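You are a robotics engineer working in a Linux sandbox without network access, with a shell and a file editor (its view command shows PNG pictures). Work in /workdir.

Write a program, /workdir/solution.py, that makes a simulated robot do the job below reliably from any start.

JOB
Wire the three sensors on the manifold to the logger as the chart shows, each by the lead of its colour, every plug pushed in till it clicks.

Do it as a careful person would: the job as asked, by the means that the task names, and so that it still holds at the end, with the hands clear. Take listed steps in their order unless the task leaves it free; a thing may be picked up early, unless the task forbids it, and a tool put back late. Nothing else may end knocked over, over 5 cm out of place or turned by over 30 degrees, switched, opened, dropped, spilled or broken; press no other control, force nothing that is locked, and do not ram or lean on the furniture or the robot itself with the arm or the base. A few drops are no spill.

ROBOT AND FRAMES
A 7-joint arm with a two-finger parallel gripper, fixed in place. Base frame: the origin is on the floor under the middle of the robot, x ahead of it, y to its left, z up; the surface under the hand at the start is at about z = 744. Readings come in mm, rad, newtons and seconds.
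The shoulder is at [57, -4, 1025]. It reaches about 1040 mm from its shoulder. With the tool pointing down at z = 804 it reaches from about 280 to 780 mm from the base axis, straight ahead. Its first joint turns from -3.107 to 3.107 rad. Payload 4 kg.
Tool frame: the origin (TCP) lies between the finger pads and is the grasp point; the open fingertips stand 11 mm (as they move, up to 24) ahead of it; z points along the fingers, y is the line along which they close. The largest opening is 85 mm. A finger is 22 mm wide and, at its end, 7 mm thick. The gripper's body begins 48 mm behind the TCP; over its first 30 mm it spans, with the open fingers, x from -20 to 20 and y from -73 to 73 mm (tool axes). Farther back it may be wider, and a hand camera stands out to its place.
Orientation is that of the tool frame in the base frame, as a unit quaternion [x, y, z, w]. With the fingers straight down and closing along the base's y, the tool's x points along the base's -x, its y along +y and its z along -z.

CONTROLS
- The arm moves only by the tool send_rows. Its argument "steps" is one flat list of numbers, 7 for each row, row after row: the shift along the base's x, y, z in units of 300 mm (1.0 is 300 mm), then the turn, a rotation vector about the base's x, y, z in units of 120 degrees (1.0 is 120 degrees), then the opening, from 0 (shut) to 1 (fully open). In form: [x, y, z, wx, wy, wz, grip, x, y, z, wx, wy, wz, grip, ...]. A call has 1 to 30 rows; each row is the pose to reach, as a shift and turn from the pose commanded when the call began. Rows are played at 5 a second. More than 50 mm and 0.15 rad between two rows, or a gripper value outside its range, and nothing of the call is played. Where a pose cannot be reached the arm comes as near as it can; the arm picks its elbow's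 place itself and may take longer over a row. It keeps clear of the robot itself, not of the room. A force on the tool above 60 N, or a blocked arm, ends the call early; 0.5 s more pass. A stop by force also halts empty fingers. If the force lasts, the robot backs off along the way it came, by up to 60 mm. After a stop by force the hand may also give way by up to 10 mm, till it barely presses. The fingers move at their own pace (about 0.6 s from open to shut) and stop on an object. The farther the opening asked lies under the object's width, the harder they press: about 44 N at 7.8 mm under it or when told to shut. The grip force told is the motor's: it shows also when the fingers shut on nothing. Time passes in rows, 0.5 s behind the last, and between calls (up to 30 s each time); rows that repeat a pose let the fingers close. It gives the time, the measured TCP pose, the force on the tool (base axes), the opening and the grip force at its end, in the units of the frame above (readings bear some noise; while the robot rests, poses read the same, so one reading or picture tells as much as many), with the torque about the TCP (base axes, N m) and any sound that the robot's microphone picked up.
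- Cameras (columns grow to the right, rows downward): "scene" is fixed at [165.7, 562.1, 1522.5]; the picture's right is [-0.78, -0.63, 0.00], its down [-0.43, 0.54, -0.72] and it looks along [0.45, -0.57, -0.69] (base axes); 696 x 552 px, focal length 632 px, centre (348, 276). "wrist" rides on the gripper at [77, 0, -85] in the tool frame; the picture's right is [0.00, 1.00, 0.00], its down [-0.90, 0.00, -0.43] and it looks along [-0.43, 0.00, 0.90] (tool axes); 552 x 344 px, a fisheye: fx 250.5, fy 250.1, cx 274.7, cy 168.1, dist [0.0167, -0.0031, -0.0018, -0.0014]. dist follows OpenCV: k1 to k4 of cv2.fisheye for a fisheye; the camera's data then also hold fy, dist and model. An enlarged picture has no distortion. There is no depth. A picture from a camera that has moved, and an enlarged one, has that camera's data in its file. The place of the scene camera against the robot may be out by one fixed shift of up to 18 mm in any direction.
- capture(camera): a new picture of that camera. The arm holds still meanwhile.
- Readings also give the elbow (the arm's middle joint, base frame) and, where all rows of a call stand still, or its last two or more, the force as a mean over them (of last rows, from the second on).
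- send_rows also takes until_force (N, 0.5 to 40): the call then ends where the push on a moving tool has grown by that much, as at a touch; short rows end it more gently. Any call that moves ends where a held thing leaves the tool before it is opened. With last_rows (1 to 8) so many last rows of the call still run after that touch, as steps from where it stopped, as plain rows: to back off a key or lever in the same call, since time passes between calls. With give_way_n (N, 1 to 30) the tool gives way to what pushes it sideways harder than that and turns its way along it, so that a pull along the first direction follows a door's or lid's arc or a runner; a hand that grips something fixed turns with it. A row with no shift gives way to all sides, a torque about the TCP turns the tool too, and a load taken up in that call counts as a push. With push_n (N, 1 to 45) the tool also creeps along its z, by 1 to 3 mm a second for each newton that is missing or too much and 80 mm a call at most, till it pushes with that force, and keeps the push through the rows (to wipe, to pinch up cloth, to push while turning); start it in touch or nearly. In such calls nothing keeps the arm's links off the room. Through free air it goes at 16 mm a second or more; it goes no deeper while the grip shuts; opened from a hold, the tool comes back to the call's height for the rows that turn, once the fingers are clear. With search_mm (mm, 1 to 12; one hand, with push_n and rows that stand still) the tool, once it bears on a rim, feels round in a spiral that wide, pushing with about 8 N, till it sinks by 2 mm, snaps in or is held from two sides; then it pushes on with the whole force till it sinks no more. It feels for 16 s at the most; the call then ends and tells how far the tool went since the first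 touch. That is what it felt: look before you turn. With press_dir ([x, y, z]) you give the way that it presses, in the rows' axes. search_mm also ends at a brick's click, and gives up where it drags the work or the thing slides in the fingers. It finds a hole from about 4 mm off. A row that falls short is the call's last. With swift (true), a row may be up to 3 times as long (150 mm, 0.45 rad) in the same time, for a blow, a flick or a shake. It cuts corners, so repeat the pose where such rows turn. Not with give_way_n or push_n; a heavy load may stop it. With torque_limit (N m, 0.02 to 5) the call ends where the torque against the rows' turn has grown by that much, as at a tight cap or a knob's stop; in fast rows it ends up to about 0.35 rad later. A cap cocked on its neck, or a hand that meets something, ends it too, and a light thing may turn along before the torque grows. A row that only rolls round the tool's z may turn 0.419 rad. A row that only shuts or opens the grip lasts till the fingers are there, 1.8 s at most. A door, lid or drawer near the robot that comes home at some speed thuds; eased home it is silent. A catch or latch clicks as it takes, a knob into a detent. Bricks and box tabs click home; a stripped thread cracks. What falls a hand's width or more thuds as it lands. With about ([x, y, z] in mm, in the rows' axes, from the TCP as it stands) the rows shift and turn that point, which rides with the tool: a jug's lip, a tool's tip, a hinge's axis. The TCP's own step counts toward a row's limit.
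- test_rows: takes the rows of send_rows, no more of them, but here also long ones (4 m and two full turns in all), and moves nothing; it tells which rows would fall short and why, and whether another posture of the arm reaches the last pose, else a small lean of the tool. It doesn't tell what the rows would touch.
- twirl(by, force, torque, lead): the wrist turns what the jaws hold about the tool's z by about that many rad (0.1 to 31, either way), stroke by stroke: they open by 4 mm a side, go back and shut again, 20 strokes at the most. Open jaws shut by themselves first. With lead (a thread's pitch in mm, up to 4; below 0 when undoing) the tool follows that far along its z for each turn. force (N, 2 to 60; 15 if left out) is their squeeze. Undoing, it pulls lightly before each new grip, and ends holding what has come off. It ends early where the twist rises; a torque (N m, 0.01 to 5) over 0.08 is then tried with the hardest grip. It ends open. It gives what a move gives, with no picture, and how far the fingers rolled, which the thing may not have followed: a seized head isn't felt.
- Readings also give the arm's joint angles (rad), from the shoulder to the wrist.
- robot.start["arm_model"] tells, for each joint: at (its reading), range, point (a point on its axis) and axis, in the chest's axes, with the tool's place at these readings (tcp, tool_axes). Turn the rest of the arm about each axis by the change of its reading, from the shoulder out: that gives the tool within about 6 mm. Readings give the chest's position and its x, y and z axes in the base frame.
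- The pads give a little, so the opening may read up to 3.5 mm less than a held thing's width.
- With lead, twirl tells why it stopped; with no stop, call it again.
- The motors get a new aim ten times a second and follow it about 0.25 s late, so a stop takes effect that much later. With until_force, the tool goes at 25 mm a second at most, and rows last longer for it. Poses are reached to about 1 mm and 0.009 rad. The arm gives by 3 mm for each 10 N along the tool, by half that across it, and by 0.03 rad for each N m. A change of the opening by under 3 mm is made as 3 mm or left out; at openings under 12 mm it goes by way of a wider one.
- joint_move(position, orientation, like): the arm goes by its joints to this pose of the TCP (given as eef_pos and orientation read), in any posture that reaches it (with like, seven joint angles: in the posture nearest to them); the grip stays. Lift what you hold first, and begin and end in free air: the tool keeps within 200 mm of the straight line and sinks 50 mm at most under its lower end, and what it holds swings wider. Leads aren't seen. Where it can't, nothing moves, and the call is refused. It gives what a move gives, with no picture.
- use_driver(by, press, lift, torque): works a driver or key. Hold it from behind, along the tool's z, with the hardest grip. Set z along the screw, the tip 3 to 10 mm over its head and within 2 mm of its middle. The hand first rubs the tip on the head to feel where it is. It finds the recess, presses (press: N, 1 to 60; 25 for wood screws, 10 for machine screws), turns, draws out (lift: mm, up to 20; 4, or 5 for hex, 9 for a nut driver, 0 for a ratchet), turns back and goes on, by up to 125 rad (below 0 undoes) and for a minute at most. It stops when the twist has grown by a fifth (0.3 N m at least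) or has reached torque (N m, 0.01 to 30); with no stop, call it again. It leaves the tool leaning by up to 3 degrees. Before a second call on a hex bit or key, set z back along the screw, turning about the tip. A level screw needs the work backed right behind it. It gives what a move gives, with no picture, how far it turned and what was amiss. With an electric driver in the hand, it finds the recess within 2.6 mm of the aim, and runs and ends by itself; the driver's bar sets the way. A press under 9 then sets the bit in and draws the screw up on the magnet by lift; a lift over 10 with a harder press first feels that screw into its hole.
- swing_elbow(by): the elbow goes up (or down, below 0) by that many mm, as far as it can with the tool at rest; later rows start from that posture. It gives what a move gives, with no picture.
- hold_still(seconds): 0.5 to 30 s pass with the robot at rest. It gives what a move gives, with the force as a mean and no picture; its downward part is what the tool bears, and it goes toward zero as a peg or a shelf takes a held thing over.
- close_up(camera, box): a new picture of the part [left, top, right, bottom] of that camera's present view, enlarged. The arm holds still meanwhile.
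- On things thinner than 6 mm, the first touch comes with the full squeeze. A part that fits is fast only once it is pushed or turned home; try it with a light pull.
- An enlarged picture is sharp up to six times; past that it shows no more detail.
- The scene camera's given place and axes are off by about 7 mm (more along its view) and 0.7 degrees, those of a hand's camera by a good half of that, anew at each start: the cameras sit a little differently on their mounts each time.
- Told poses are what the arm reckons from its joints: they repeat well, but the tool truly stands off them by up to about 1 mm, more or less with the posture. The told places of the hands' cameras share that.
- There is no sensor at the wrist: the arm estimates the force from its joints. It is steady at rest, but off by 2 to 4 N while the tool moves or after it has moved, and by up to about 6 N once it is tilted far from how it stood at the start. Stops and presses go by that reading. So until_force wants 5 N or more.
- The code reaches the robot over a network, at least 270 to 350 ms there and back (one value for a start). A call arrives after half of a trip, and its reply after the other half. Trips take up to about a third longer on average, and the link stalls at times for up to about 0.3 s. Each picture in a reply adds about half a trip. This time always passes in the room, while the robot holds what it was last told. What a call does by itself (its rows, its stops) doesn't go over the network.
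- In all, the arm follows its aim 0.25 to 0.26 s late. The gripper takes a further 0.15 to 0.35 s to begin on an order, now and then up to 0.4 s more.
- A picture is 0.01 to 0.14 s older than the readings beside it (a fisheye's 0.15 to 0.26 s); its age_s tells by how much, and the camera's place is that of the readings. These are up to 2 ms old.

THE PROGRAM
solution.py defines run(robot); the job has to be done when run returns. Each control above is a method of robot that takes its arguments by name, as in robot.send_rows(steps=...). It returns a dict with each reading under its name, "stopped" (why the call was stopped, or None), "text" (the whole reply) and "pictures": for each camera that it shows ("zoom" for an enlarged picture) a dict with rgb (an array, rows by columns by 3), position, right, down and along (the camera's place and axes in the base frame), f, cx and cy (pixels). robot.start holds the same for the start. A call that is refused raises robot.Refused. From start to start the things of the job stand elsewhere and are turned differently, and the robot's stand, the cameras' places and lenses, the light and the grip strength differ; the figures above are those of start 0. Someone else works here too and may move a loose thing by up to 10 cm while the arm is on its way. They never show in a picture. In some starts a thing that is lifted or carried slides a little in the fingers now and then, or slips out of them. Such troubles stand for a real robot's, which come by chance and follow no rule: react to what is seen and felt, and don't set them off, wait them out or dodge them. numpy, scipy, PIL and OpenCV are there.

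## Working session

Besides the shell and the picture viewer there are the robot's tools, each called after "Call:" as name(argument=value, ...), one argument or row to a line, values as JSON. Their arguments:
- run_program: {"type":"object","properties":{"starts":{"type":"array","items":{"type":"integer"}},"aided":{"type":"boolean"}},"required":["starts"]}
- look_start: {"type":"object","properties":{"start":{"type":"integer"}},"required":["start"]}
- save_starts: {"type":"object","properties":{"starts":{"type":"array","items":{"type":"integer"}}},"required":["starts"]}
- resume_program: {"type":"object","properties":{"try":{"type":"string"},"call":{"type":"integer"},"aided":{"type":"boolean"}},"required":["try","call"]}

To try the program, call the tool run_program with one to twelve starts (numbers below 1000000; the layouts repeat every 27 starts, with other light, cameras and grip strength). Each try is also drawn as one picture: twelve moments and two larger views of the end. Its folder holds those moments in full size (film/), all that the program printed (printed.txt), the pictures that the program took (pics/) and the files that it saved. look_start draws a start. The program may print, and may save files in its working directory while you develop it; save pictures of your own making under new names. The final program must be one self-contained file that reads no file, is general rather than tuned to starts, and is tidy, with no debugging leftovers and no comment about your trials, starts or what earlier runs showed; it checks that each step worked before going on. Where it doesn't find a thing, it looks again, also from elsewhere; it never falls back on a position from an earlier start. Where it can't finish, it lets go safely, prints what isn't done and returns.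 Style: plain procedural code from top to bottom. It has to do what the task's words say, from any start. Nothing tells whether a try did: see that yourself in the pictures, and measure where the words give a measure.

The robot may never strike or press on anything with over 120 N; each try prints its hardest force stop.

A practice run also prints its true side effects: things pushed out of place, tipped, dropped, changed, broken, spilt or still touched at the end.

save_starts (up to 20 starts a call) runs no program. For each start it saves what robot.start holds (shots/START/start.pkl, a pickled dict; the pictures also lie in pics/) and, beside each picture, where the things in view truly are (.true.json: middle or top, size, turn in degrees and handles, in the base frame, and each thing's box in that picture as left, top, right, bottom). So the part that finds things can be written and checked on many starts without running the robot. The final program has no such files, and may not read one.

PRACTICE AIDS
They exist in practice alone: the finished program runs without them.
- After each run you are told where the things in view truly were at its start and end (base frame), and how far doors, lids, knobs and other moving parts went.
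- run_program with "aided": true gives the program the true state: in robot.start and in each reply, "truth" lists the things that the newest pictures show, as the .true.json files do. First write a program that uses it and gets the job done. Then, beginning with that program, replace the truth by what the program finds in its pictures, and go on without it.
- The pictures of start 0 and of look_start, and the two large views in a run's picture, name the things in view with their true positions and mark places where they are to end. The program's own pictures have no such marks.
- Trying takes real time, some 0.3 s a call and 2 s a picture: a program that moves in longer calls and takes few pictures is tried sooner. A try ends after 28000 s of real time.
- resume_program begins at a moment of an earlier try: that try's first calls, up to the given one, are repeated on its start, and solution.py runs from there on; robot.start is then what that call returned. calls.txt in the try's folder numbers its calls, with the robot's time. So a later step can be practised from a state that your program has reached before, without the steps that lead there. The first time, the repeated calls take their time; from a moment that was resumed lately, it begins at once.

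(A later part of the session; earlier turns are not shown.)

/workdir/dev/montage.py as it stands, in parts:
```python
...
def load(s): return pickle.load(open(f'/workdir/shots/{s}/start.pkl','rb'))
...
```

View /workdir/dev/m0.png

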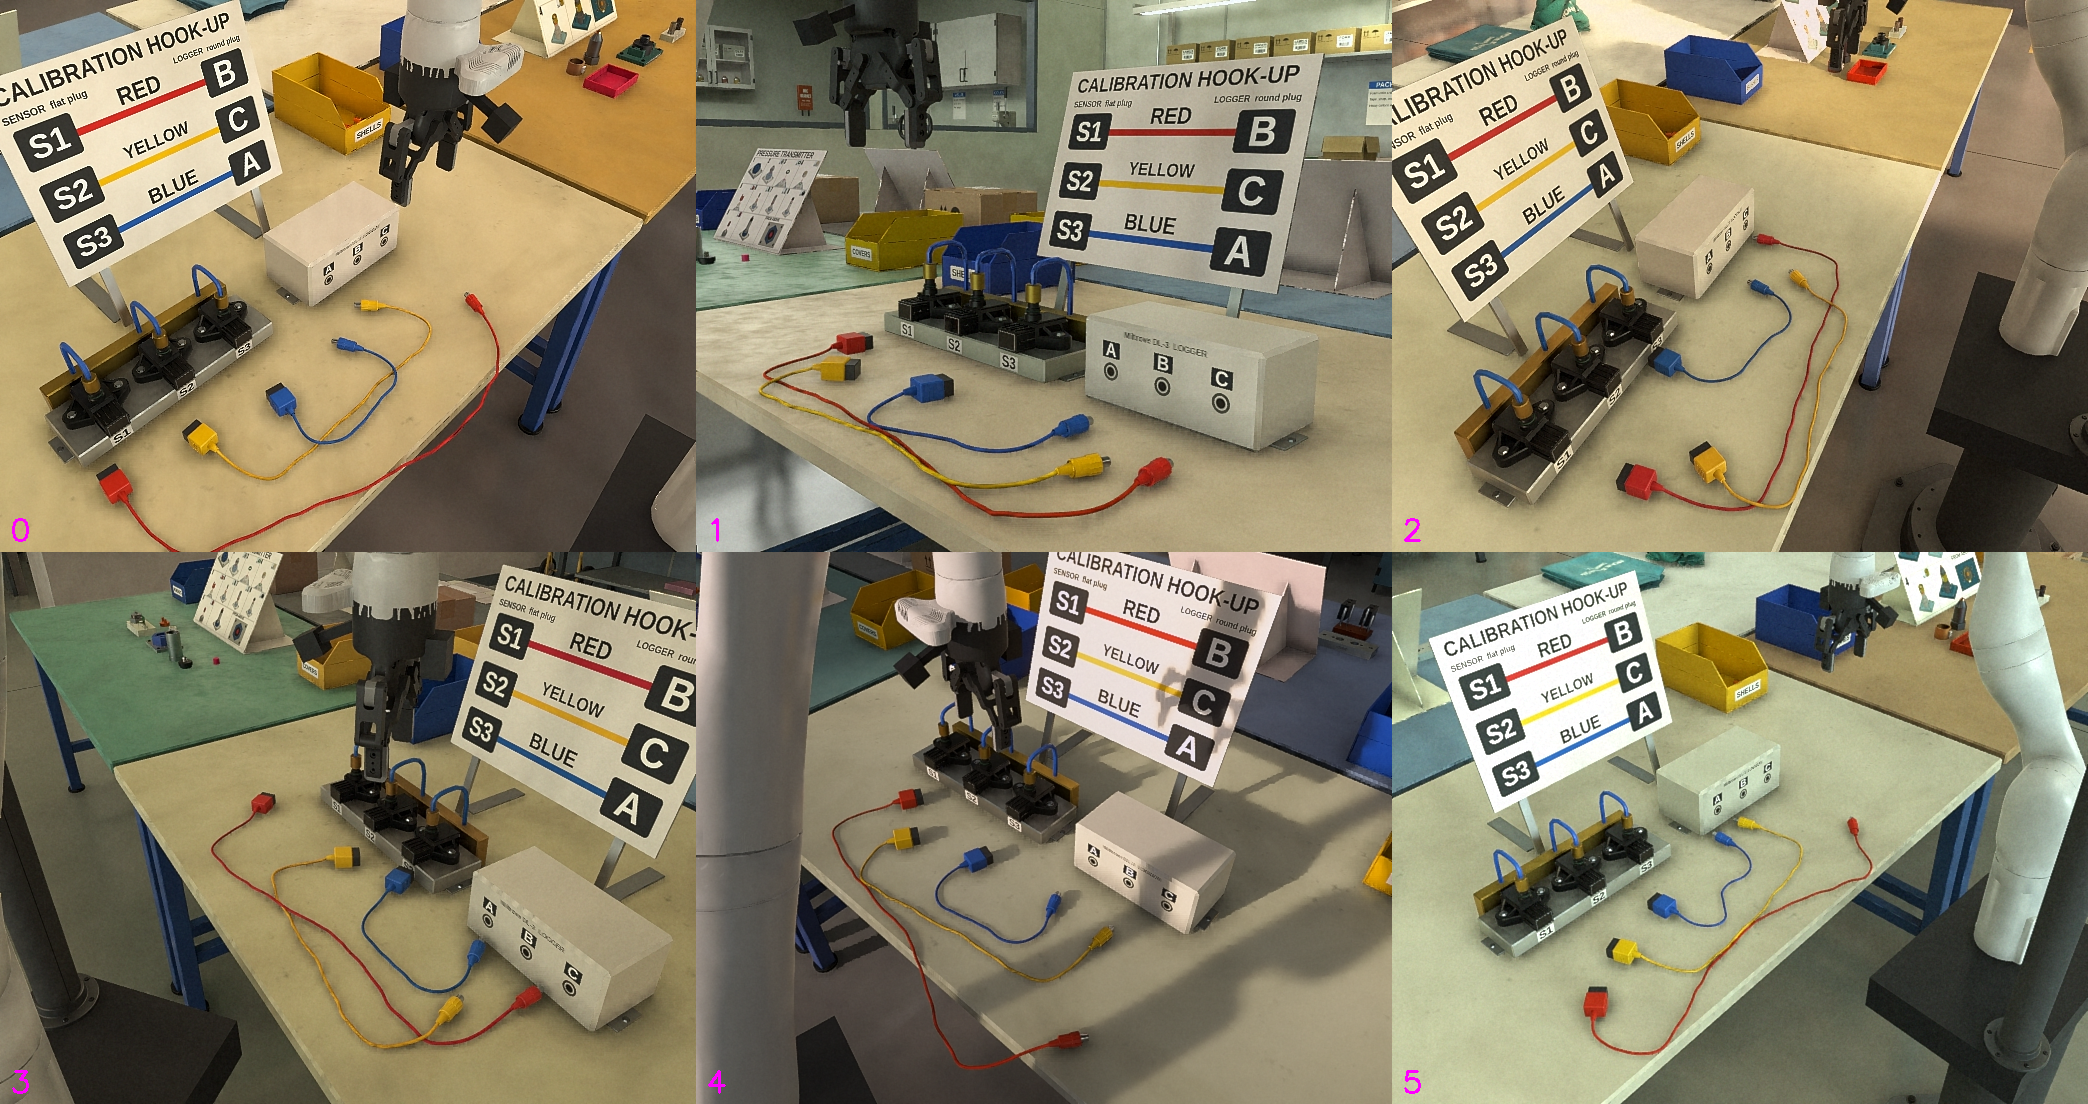

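View /workdir/dev/m1.png

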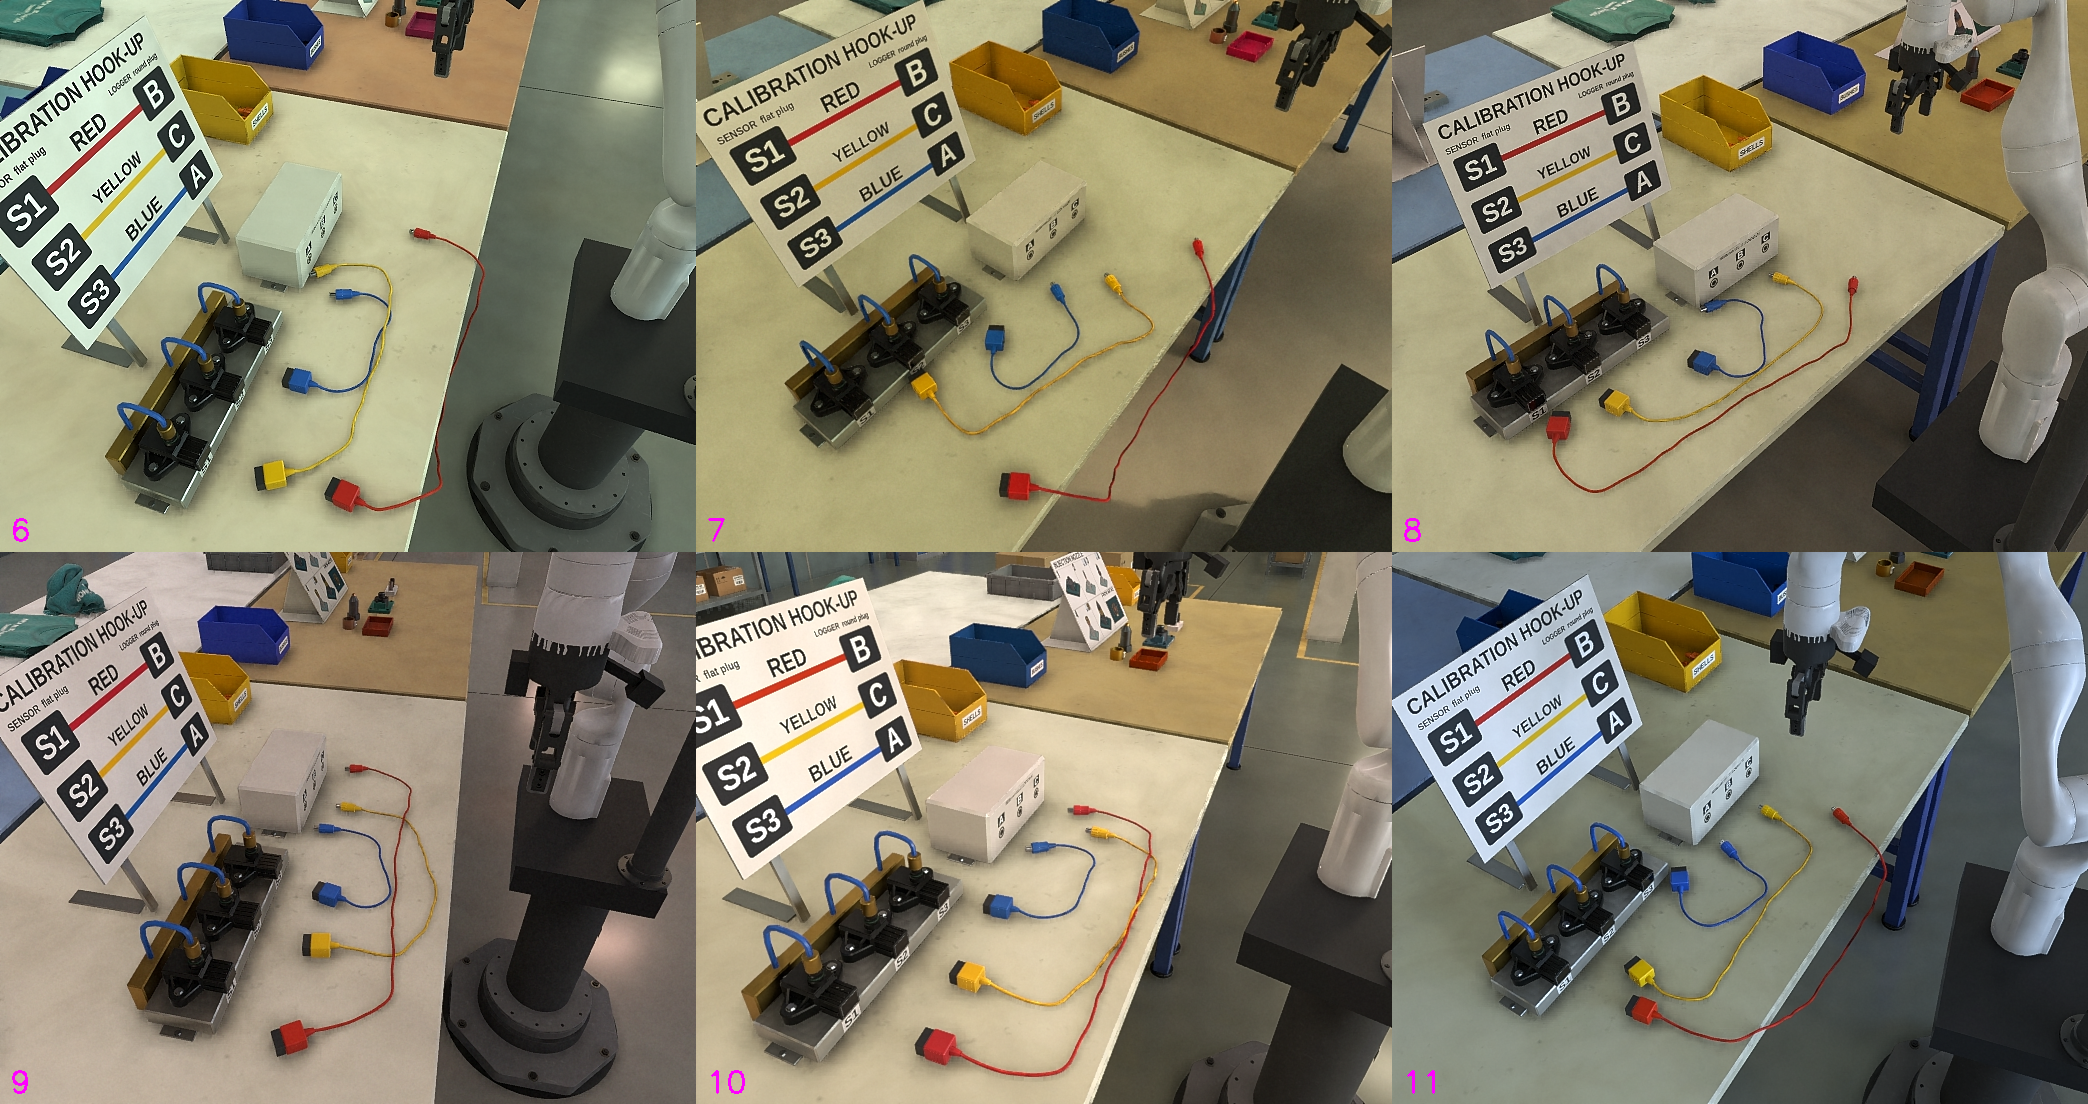

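View /workdir/dev/m2.png

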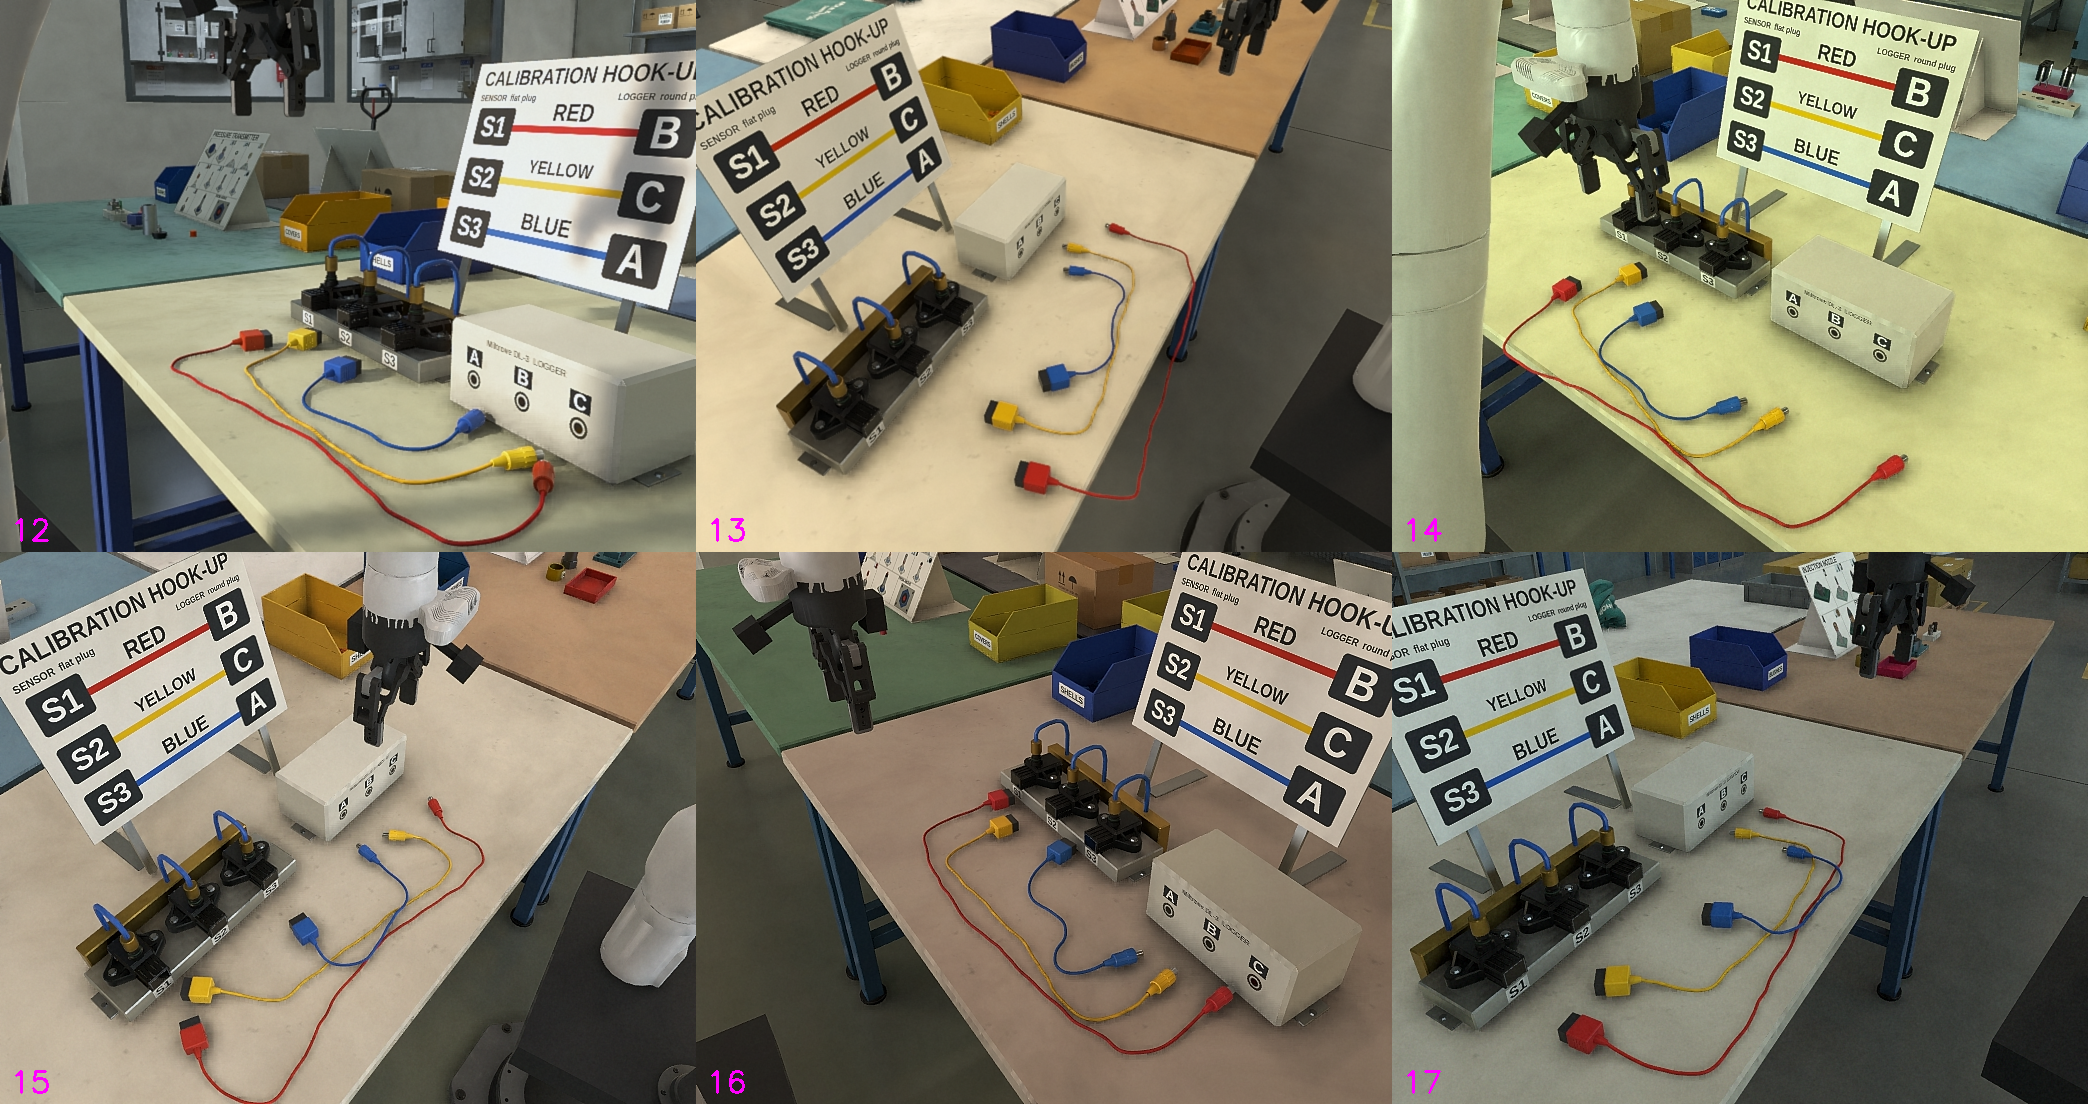

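View /workdir/dev/m3.png

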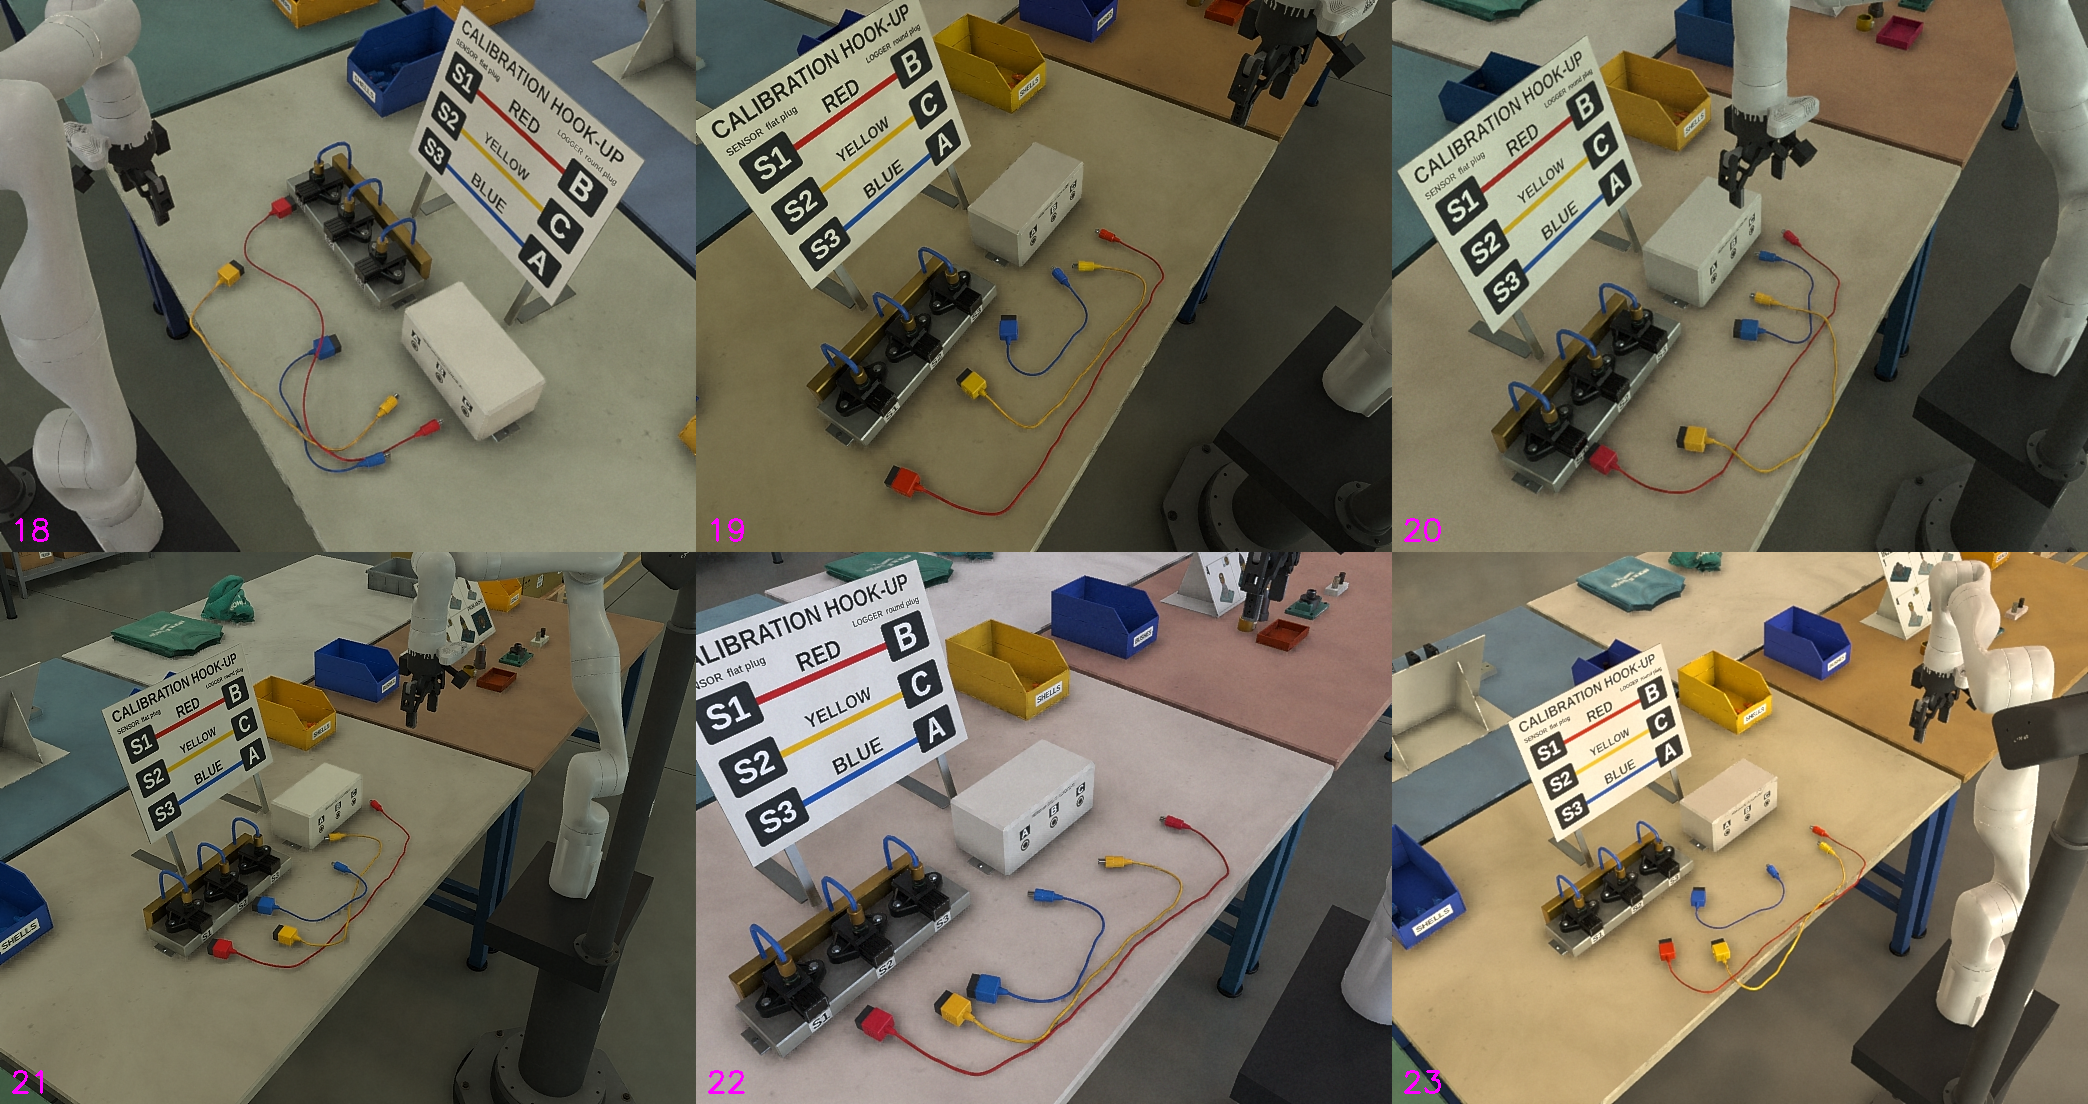

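View /workdir/dev/m4.png

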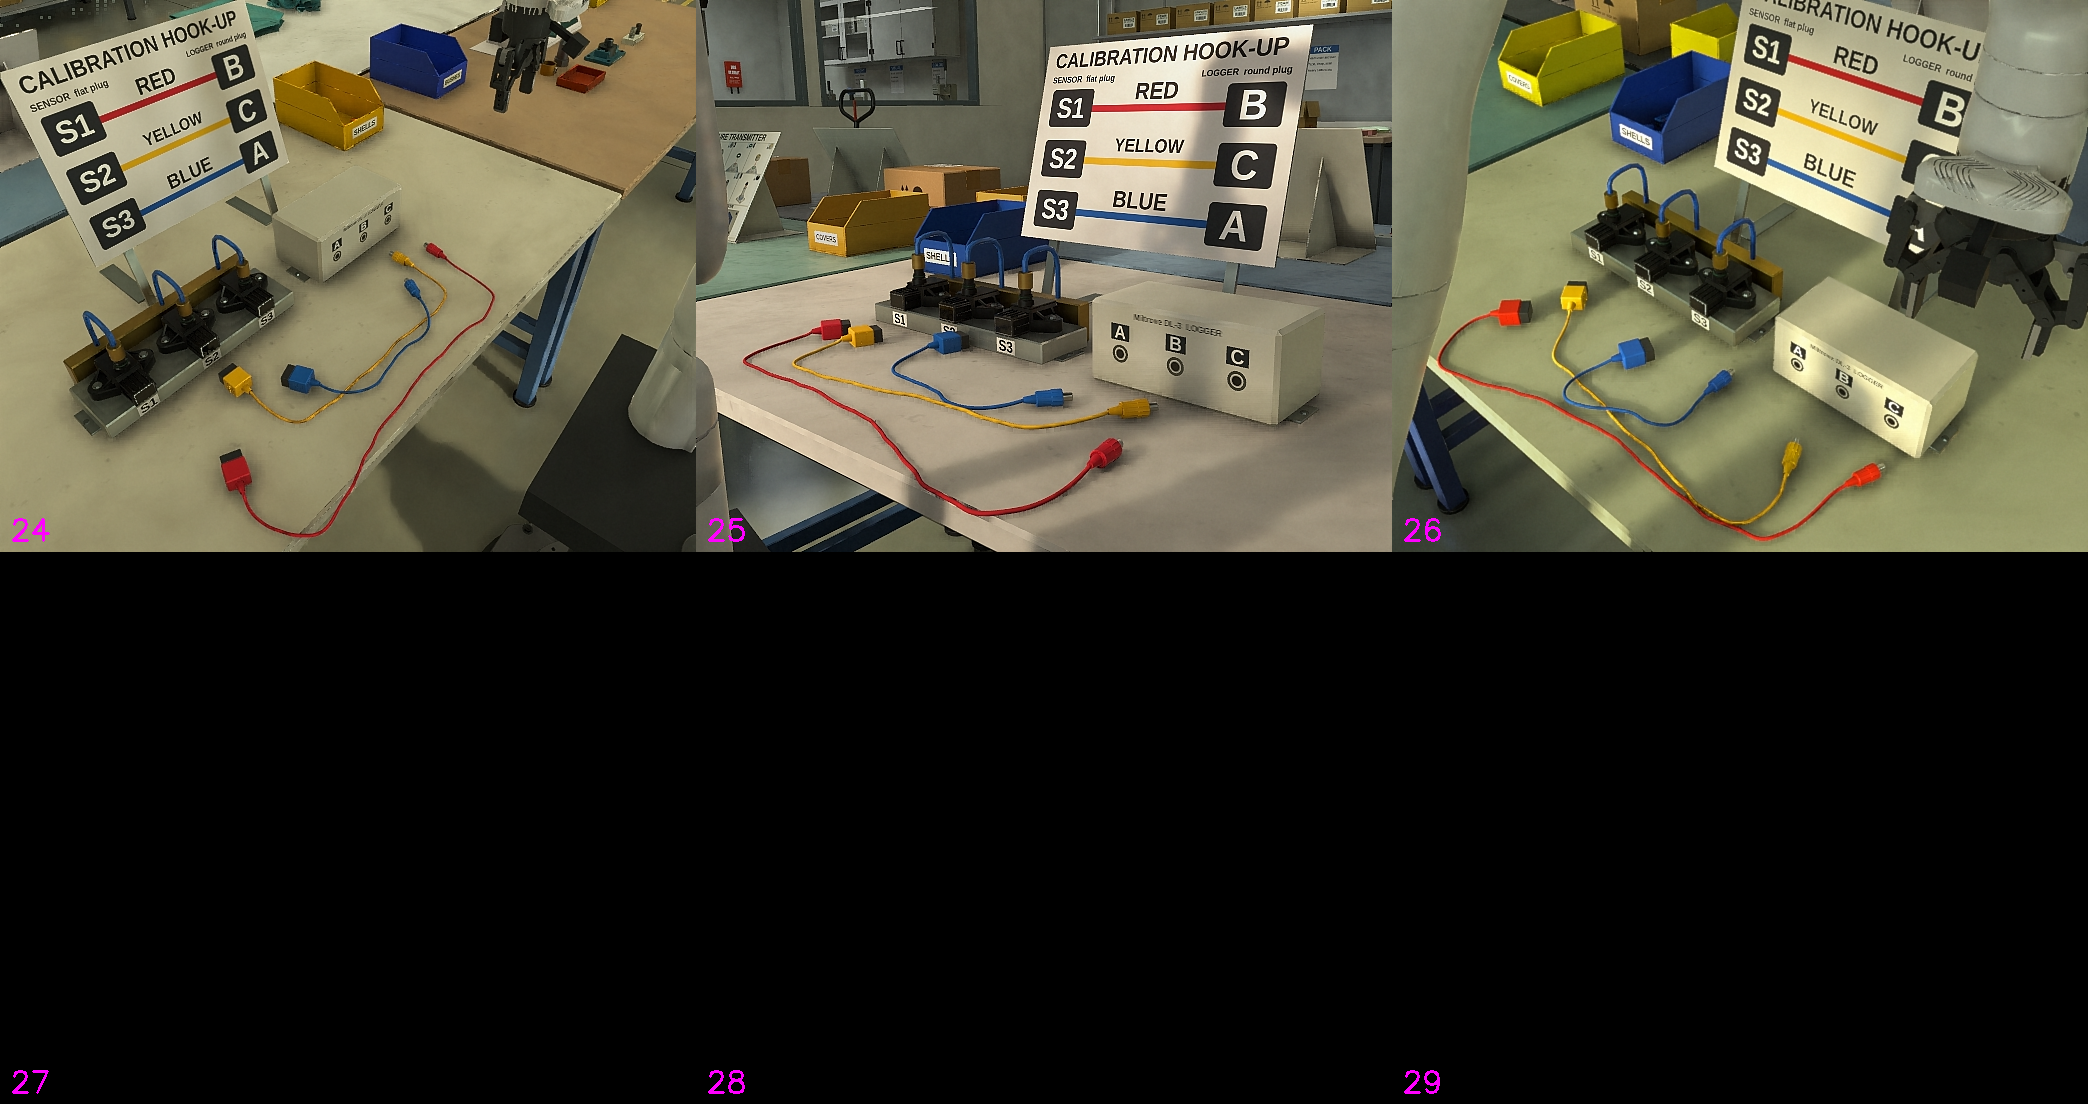

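```bash
cd /workdir; cat > dev/base.py <<'E'
import numpy as np, cv2, pickle
from scipy.spatial.transform import Rotation as Rot
def unit(v): v=np.asarray(v,float); return v/np.linalg.norm(v)
def tool_rot(yaw,pitch=0.0):
    # fingers down, camera behind; yaw is heading of the tool's -x; pitch>0 points the fingers forward
    return Rot.from_euler('z',yaw)*Rot.from_euler('y',-pitch)*Rot.from_quat([0,1,0,0])
class Arm:
    def __init__(s,robot):
        s.r=robot; s.last=robot.start; s.p=np.array(robot.start['eef_pos'],float); s.R=Rot.from_quat(robot.start['orientation']); s.g=1.0
    def go(s,p,R=None,g=None,step=40,hold=1,**kw):
        R=s.R if R is None else R; g=s.g if g is None else g
        d=np.array(p,float)-s.p; w=(R*s.R.inv()).as_rotvec()
        n=int(max(1,np.ceil(np.linalg.norm(d)/step),np.ceil(np.linalg.norm(w)/0.13)))
        rows=[list(d*min(1,(i+1)/n)/300)+list(w*min(1,(i+1)/n)/np.radians(120))+[g] for i in range(n+hold)]
        out=s.r.send_rows(steps=[float(x) for r in rows for x in r],**kw)
        s.last=out; s.g=g
        if out['stopped'] or kw:
            s.p=np.array(out['eef_pos'],float); s.R=Rot.from_quat(out['orientation'])
        else: s.p=np.array(p,float); s.R=R
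        return out
E
python3 - <<'E'
import pickle, numpy as np
d=pickle.load(open('/workdir/shots/0/start.pkl','rb'))['pictures']['scene']
def hit(u,v,z):
    r=d['along']+d['right']*(u-d['cx'])/d['f']+d['down']*(v-d['cy'])/d['f']
    return (d['position']+r*(z-d['position'][2])/r[2]).round()
for n,u,v,z in [('A',329,280,785),('B',357,260,785),('C',384,241,785),('S1',121,437,757),('S2',186,387,757),('S3',244,348,757),('lc',310,305,744),('lc2',396,242,744)]: print(n,hit(u,v,z))
E
cat dev/base.py > solution.py; cat >> solution.py <<'E'
def run(robot):
    a=Arm(robot)
    def shot(name,boxes):
        o=robot.capture(camera='wrist'); print(name,o['eef_pos'],o['orientation'],list(o['pictures']))
        for b in boxes:
            o=robot.close_up(camera='wrist',box=b); p=o['pictures']['zoom']; print({k:(v if k!='rgb' else v.shape) for k,v in p.items()})
        print(o['text'])
    o=a.go([620,20,860],tool_rot(0,0.4)); print(o['text'],list(o['pictures']))
    shot('logger',[[155,90,395,250],[229,140,321,200]])
    o=a.go([620,310,860],tool_rot(0,0.4))
    shot('S2',[[155,90,395,250],[215,130,335,230]])
    o=a.go([640,310,800],tool_rot(0,0.9))
    shot('S2low',[[155,90,395,290]])
    o=a.go([640,310,860],tool_rot(0,0.0))
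    o=a.go([590,198,830],tool_rot(0,0.0))
    shot('blue flat',[[215,100,335,200]])
    o=a.go([590,53,830],tool_rot(0,0.0))
    shot('blue round',[[215,100,335,200]])
    robot.capture(camera='scene')
    robot.close_up(camera='scene',box=[280,220,400,380])
E
```

```text
A [671. -16. 785.]
B [665. -84. 785.]
C [ 659. -155.  785.]
S1 [713. 384. 757.]
S2 [708. 271. 757.]
S3 [695. 164. 757.]
lc [685.  20. 744.]
lc2 [ 667. -207.  744.]
```

```bash
cd /workdir; sed -i 's/a.go(\[620,20,860\]/a.go([590,-80,860]/; s/\[620,310,860\]/[620,275,860]/; s/\[640,310,800\],tool_rot(0,0.9)/[640,275,820],tool_rot(0,0.7)/; s/\[640,310,860\]/[620,275,860]/' solution.py; tail -18 solution.py
```

```text
    def shot(name,boxes):
        o=robot.capture(camera='wrist'); print(name,o['eef_pos'],o['orientation'],list(o['pictures']))
        for b in boxes:
            o=robot.close_up(camera='wrist',box=b); p=o['pictures']['zoom']; print({k:(v if k!='rgb' else v.shape) for k,v in p.items()})
        print(o['text'])
    o=a.go([590,-80,860],tool_rot(0,0.4)); print(o['text'],list(o['pictures']))
    shot('logger',[[155,90,395,250],[229,140,321,200]])
    o=a.go([620,275,860],tool_rot(0,0.4))
    shot('S2',[[155,90,395,250],[215,130,335,230]])
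    o=a.go([640,275,820],tool_rot(0,0.7))
    shot('S2low',[[155,90,395,290]])
    o=a.go([620,275,860],tool_rot(0,0.0))
    o=a.go([590,198,830],tool_rot(0,0.0))
    shot('blue flat',[[215,100,335,200]])
    o=a.go([590,53,830],tool_rot(0,0.0))
    shot('blue round',[[215,100,335,200]])
    robot.capture(camera='scene')
    robot.close_up(camera='scene',box=[280,220,400,380])
```

Call:
run_program(
  starts=[0],
  aided=true,
)

```text
start 0: the program crashed; ended at 3 s after 2 calls; force stops 0; side effects: none; picture: runs/003_start0/film.png
truly, at the start (base frame, mm): red calibration lead middle [435.0, 183.0, 744.0]; red sensor plug middle [652.0, 430.0, 755.0], turned -100.0 degrees; red logger plug middle [467.0, -154.0, 753.0], turned -117.0 degrees; yellow calibration lead middle [512.0, 114.0, 747.0]; yellow sensor plug middle [619.0, 313.0, 755.0], turned -89.0 degrees; yellow logger plug middle [601.0, -38.0, 753.0], turned -52.0 degrees; blue calibration lead middle [495.0, 127.0, 750.0]; blue sensor plug middle [577.0, 198.0, 756.0], turned -105.0 degrees; blue logger plug middle [575.0, 53.0, 753.0], turned -70.0 degrees
truly, at the end (base frame, mm): red calibration lead middle [435.0, 183.0, 744.0]; red sensor plug middle [652.0, 430.0, 755.0], turned -100.0 degrees; red logger plug middle [467.0, -154.0, 753.0], turned -117.0 degrees; yellow calibration lead middle [512.0, 114.0, 747.0]; yellow sensor plug middle [619.0, 313.0, 755.0], turned -89.0 degrees; yellow logger plug middle [601.0, -38.0, 753.0], turned -52.0 degrees; blue calibration lead middle [495.0, 127.0, 750.0]; blue sensor plug middle [577.0, 198.0, 756.0], turned -105.0 degrees; blue logger plug middle [575.0, 53.0, 753.0], turned -70.0 degrees
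time_s: 2.5
eef_pos: [590.1, -79.9, 859.8]
orientation: [-0.001, 0.98, 0.0, 0.2]
force: [0.7, 0.9, 1.8]
moment: [-0.09, 0.15, 0.06]
opening: 85.2
finger_force: 0.0
joint angles: [-0.838, 0.806, -1.026, 1.885, 1.215, 0.656, 2.299]
elbow: [253.9, -229.0, 1319.9]
joints allow a turn about the tool's z of: [6.283, -0.873]
chest position: [-0.0, -0.1, 1024.7]
chest axes: [[1.0, 0.0, 0.0], [0.0, 1.0, 0.0], [0.0, 0.0, 1.0]] []
Traceback (most recent call last):
  File "solution.py", line 29, in run
    shot('logger',[[155,90,395,250],[229,140,321,200]])
    ~~~~^^^^^^^^^^^^^^^^^^^^^^^^^^^^^^^^^^^^^^^^^^^^^^^
  File "solution.py", line 24, in shot
    o=robot.capture(camera='wrist'); print(name,o['eef_pos'],o['orientation'],list(o['pictures']))
                                                ~^^^^^^^^^^^
KeyError: 'eef_pos'
```

```bash
cd /workdir; sed -i "s/print(name,o\['eef_pos'\],o\['orientation'\],list(o\['pictures'\]))/print(name,list(o),o['text'])/" solution.py
```

```text
(no output)
```

Call:
run_program(
  starts=[0],
  aided=true,
)

```text
start 0: the program ran to its end; ended at 20 s after 20 calls; force stops 0; side effects: none; picture: runs/004_start0/film.png
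truly, at the start (base frame, mm): red calibration lead middle [435.0, 183.0, 744.0]; red sensor plug middle [652.0, 430.0, 755.0], turned -100.0 degrees; red logger plug middle [467.0, -154.0, 753.0], turned -117.0 degrees; yellow calibration lead middle [512.0, 114.0, 747.0]; yellow sensor plug middle [619.0, 313.0, 755.0], turned -89.0 degrees; yellow logger plug middle [601.0, -38.0, 753.0], turned -52.0 degrees; blue calibration lead middle [495.0, 127.0, 750.0]; blue sensor plug middle [577.0, 198.0, 756.0], turned -105.0 degrees; blue logger plug middle [575.0, 53.0, 753.0], turned -70.0 degrees
truly, at the end (base frame, mm): red calibration lead middle [435.0, 183.0, 744.0]; red sensor plug middle [652.0, 430.0, 755.0], turned -100.0 degrees; red logger plug middle [467.0, -154.0, 753.0], turned -117.0 degrees; yellow calibration lead middle [512.0, 114.0, 747.0]; yellow sensor plug middle [619.0, 313.0, 755.0], turned -89.0 degrees; yellow logger plug middle [601.0, -38.0, 753.0], turned -52.0 degrees; blue calibration lead middle [495.0, 127.0, 750.0]; blue sensor plug middle [577.0, 198.0, 756.0], turned -105.0 degrees; blue logger plug middle [575.0, 53.0, 753.0], turned -70.0 degrees
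bout the tool's z of: [6.283, -0.873]
chest position: [-0.0, -0.1, 1024.7]
chest axes: [[1.0, 0.0, 0.0], [0.0, 1.0, 0.0], [0.0, 0.0, 1.0]] []
logger ['stopped', 'text', 'taken', 'truth', 'pictures'] taken
{'position': array([485.8, -79.2, 907. ]), 'right': array([-0.0014,  1.    , -0.001 ]), 'down': array([0.6623, 0.0017, 0.7492]), 'along': array([ 7.492e-01,  3.000e-04, -6.623e-01]), 'f': 513.3, 'cx': 275.0, 'cy': 271.2, 'age_s': 0.158, 'rgb': (552, 552, 3)}
{'position': array([485.8, -79.2, 907. ]), 'right': array([-0.0014,  1.    , -0.001 ]), 'down': array([0.6623, 0.0017, 0.7492]), 'along': array([ 7.492e-01,  3.000e-04, -6.623e-01]), 'f': 1479.0, 'cx': 274.3, 'cy': 264.4, 'age_s': 0.183, 'rgb': (552, 552, 3)}
5.90 times; it has an f, cx and cy of its own
S2 ['stopped', 'text', 'taken', 'truth', 'pictures'] taken
{'position': array([515.9, 276. , 907.3]), 'right': array([-5.e-04,  1.e+00,  3.e-04]), 'down': array([6.647e-01, 1.000e-04, 7.472e-01]), 'along': array([ 7.472e-01,  6.000e-04, -6.647e-01]), 'f': 513.3, 'cx': 275.0, 'cy': 271.2, 'age_s': 0.184, 'rgb': (552, 552, 3)}
{'position': array([516. , 276. , 907.3]), 'right': array([-4.e-04,  1.e+00,  3.e-04]), 'down': array([0.6647, 0.    , 0.7472]), 'along': array([ 7.472e-01,  5.000e-04, -6.647e-01]), 'f': 1109.6, 'cx': 274.4, 'cy': 219.8, 'age_s': 0.175, 'rgb': (552, 552, 3)}
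4.43 times; it has an f, cx and cy of its own
S2low ['stopped', 'text', 'taken', 'truth', 'pictures'] taken
{'position': array([527. , 275.1, 834.9]), 'right': array([-0.0046,  1.    ,  0.0031]), 'down': array([ 4.145e-01, -9.000e-04,  9.100e-01]), 'along': array([ 0.91  ,  0.0054, -0.4145]), 'f': 488.0, 'cx': 275.1, 'cy': 220.6, 'age_s': 0.174, 'rgb': (552, 552, 3)}
1.95 times; it has an f, cx and cy of its own
blue flat ['stopped', 'text', 'taken', 'truth', 'pictures'] taken
{'position': array([512.6, 198.7, 914. ]), 'right': array([-0.0025,  1.    , -0.0027]), 'down': array([0.9026, 0.0034, 0.4304]), 'along': array([ 0.4304, -0.0013, -0.9026]), 'f': 1102.7, 'cx': 274.4, 'cy': 360.8, 'age_s': 0.168, 'rgb': (552, 552, 3)}
4.40 times; it has an f, cx and cy of its own
blue round ['stopped', 'text', 'taken', 'truth', 'pictures'] taken
{'position': array([512. ,  53.4, 914.4]), 'right': array([-0.0027,  1.    , -0.0027]), 'down': array([0.9028, 0.0036, 0.4302]), 'along': array([ 0.4302, -0.0013, -0.9028]), 'f': 1102.7, 'cx': 274.4, 'cy': 360.8, 'age_s': 0.157, 'rgb': (552, 552, 3)}
4.40 times; it has an f, cx and cy of its own
```

```bash
cd /workdir; ls runs/004_start0 runs/004_start0/pics; cat runs/004_start0/calls.txt | cut -c1-150 | head -8; cat > dev/mont.py <<'E'
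import sys, cv2, numpy as np
def mont(ims,out,cols=3,size=None):
    if size: ims=[cv2.resize(i,None,fx=size/max(i.shape[:2]),fy=size/max(i.shape[:2]),interpolation=cv2.INTER_AREA if size<max(i.shape[:2]) else cv2.INTER_CUBIC) for i in ims]
    h=max(i.shape[0] for i in ims); w=max(i.shape[1] for i in ims)
    rows=(len(ims)+cols-1)//cols
    m=np.zeros((rows*h,cols*w,3),np.uint8)
    for k,i in enumerate(ims):
        if i.ndim==2: i=np.dstack([i]*3)
        m[k//cols*h:k//cols*h+i.shape[0],k%cols*w:k%cols*w+i.shape[1]]=i
    cv2.imwrite(out,m)
if __name__=='__main__':
    mont([cv2.imread(f) for f in sys.argv[3:]],sys.argv[1],int(sys.argv[2]))
E
cd runs/004_start0/pics; python3 /workdir/dev/mont.py /workdir/dev/v.png 3 $(ls *zoom*.png | head -7 | sed '3d')
```

```text
runs/004_start0:
calls.txt
film
film.png
pics
printed.txt
solution.py

runs/004_start0/pics:
000_scene.json
000_scene.png
000_wrist.json
000_wrist.png
002_wrist.json
002_wrist.png
003_zoom.json
003_zoom.png
004_zoom.json
004_zoom.png
007_wrist.json
007_wrist.png
008_zoom.json
008_zoom.png
009_zoom.json
009_zoom.png
011_wrist.json
011_wrist.png
012_zoom.json
012_zoom.png
016_wrist.json
016_wrist.png
017_zoom.json
017_zoom.png
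019_wrist.json
019_wrist.png
020_zoom.json
020_zoom.png
022_scene.json
022_scene.png
023_zoom.json
023_zoom.png
1 2.5 s send_rows
2 2.9 s capture
3 3.4 s close_up
4 3.9 s close_up
5 7.0 s send_rows
6 7.3 s capture
7 7.8 s close_up
8 8.3 s close_up
```

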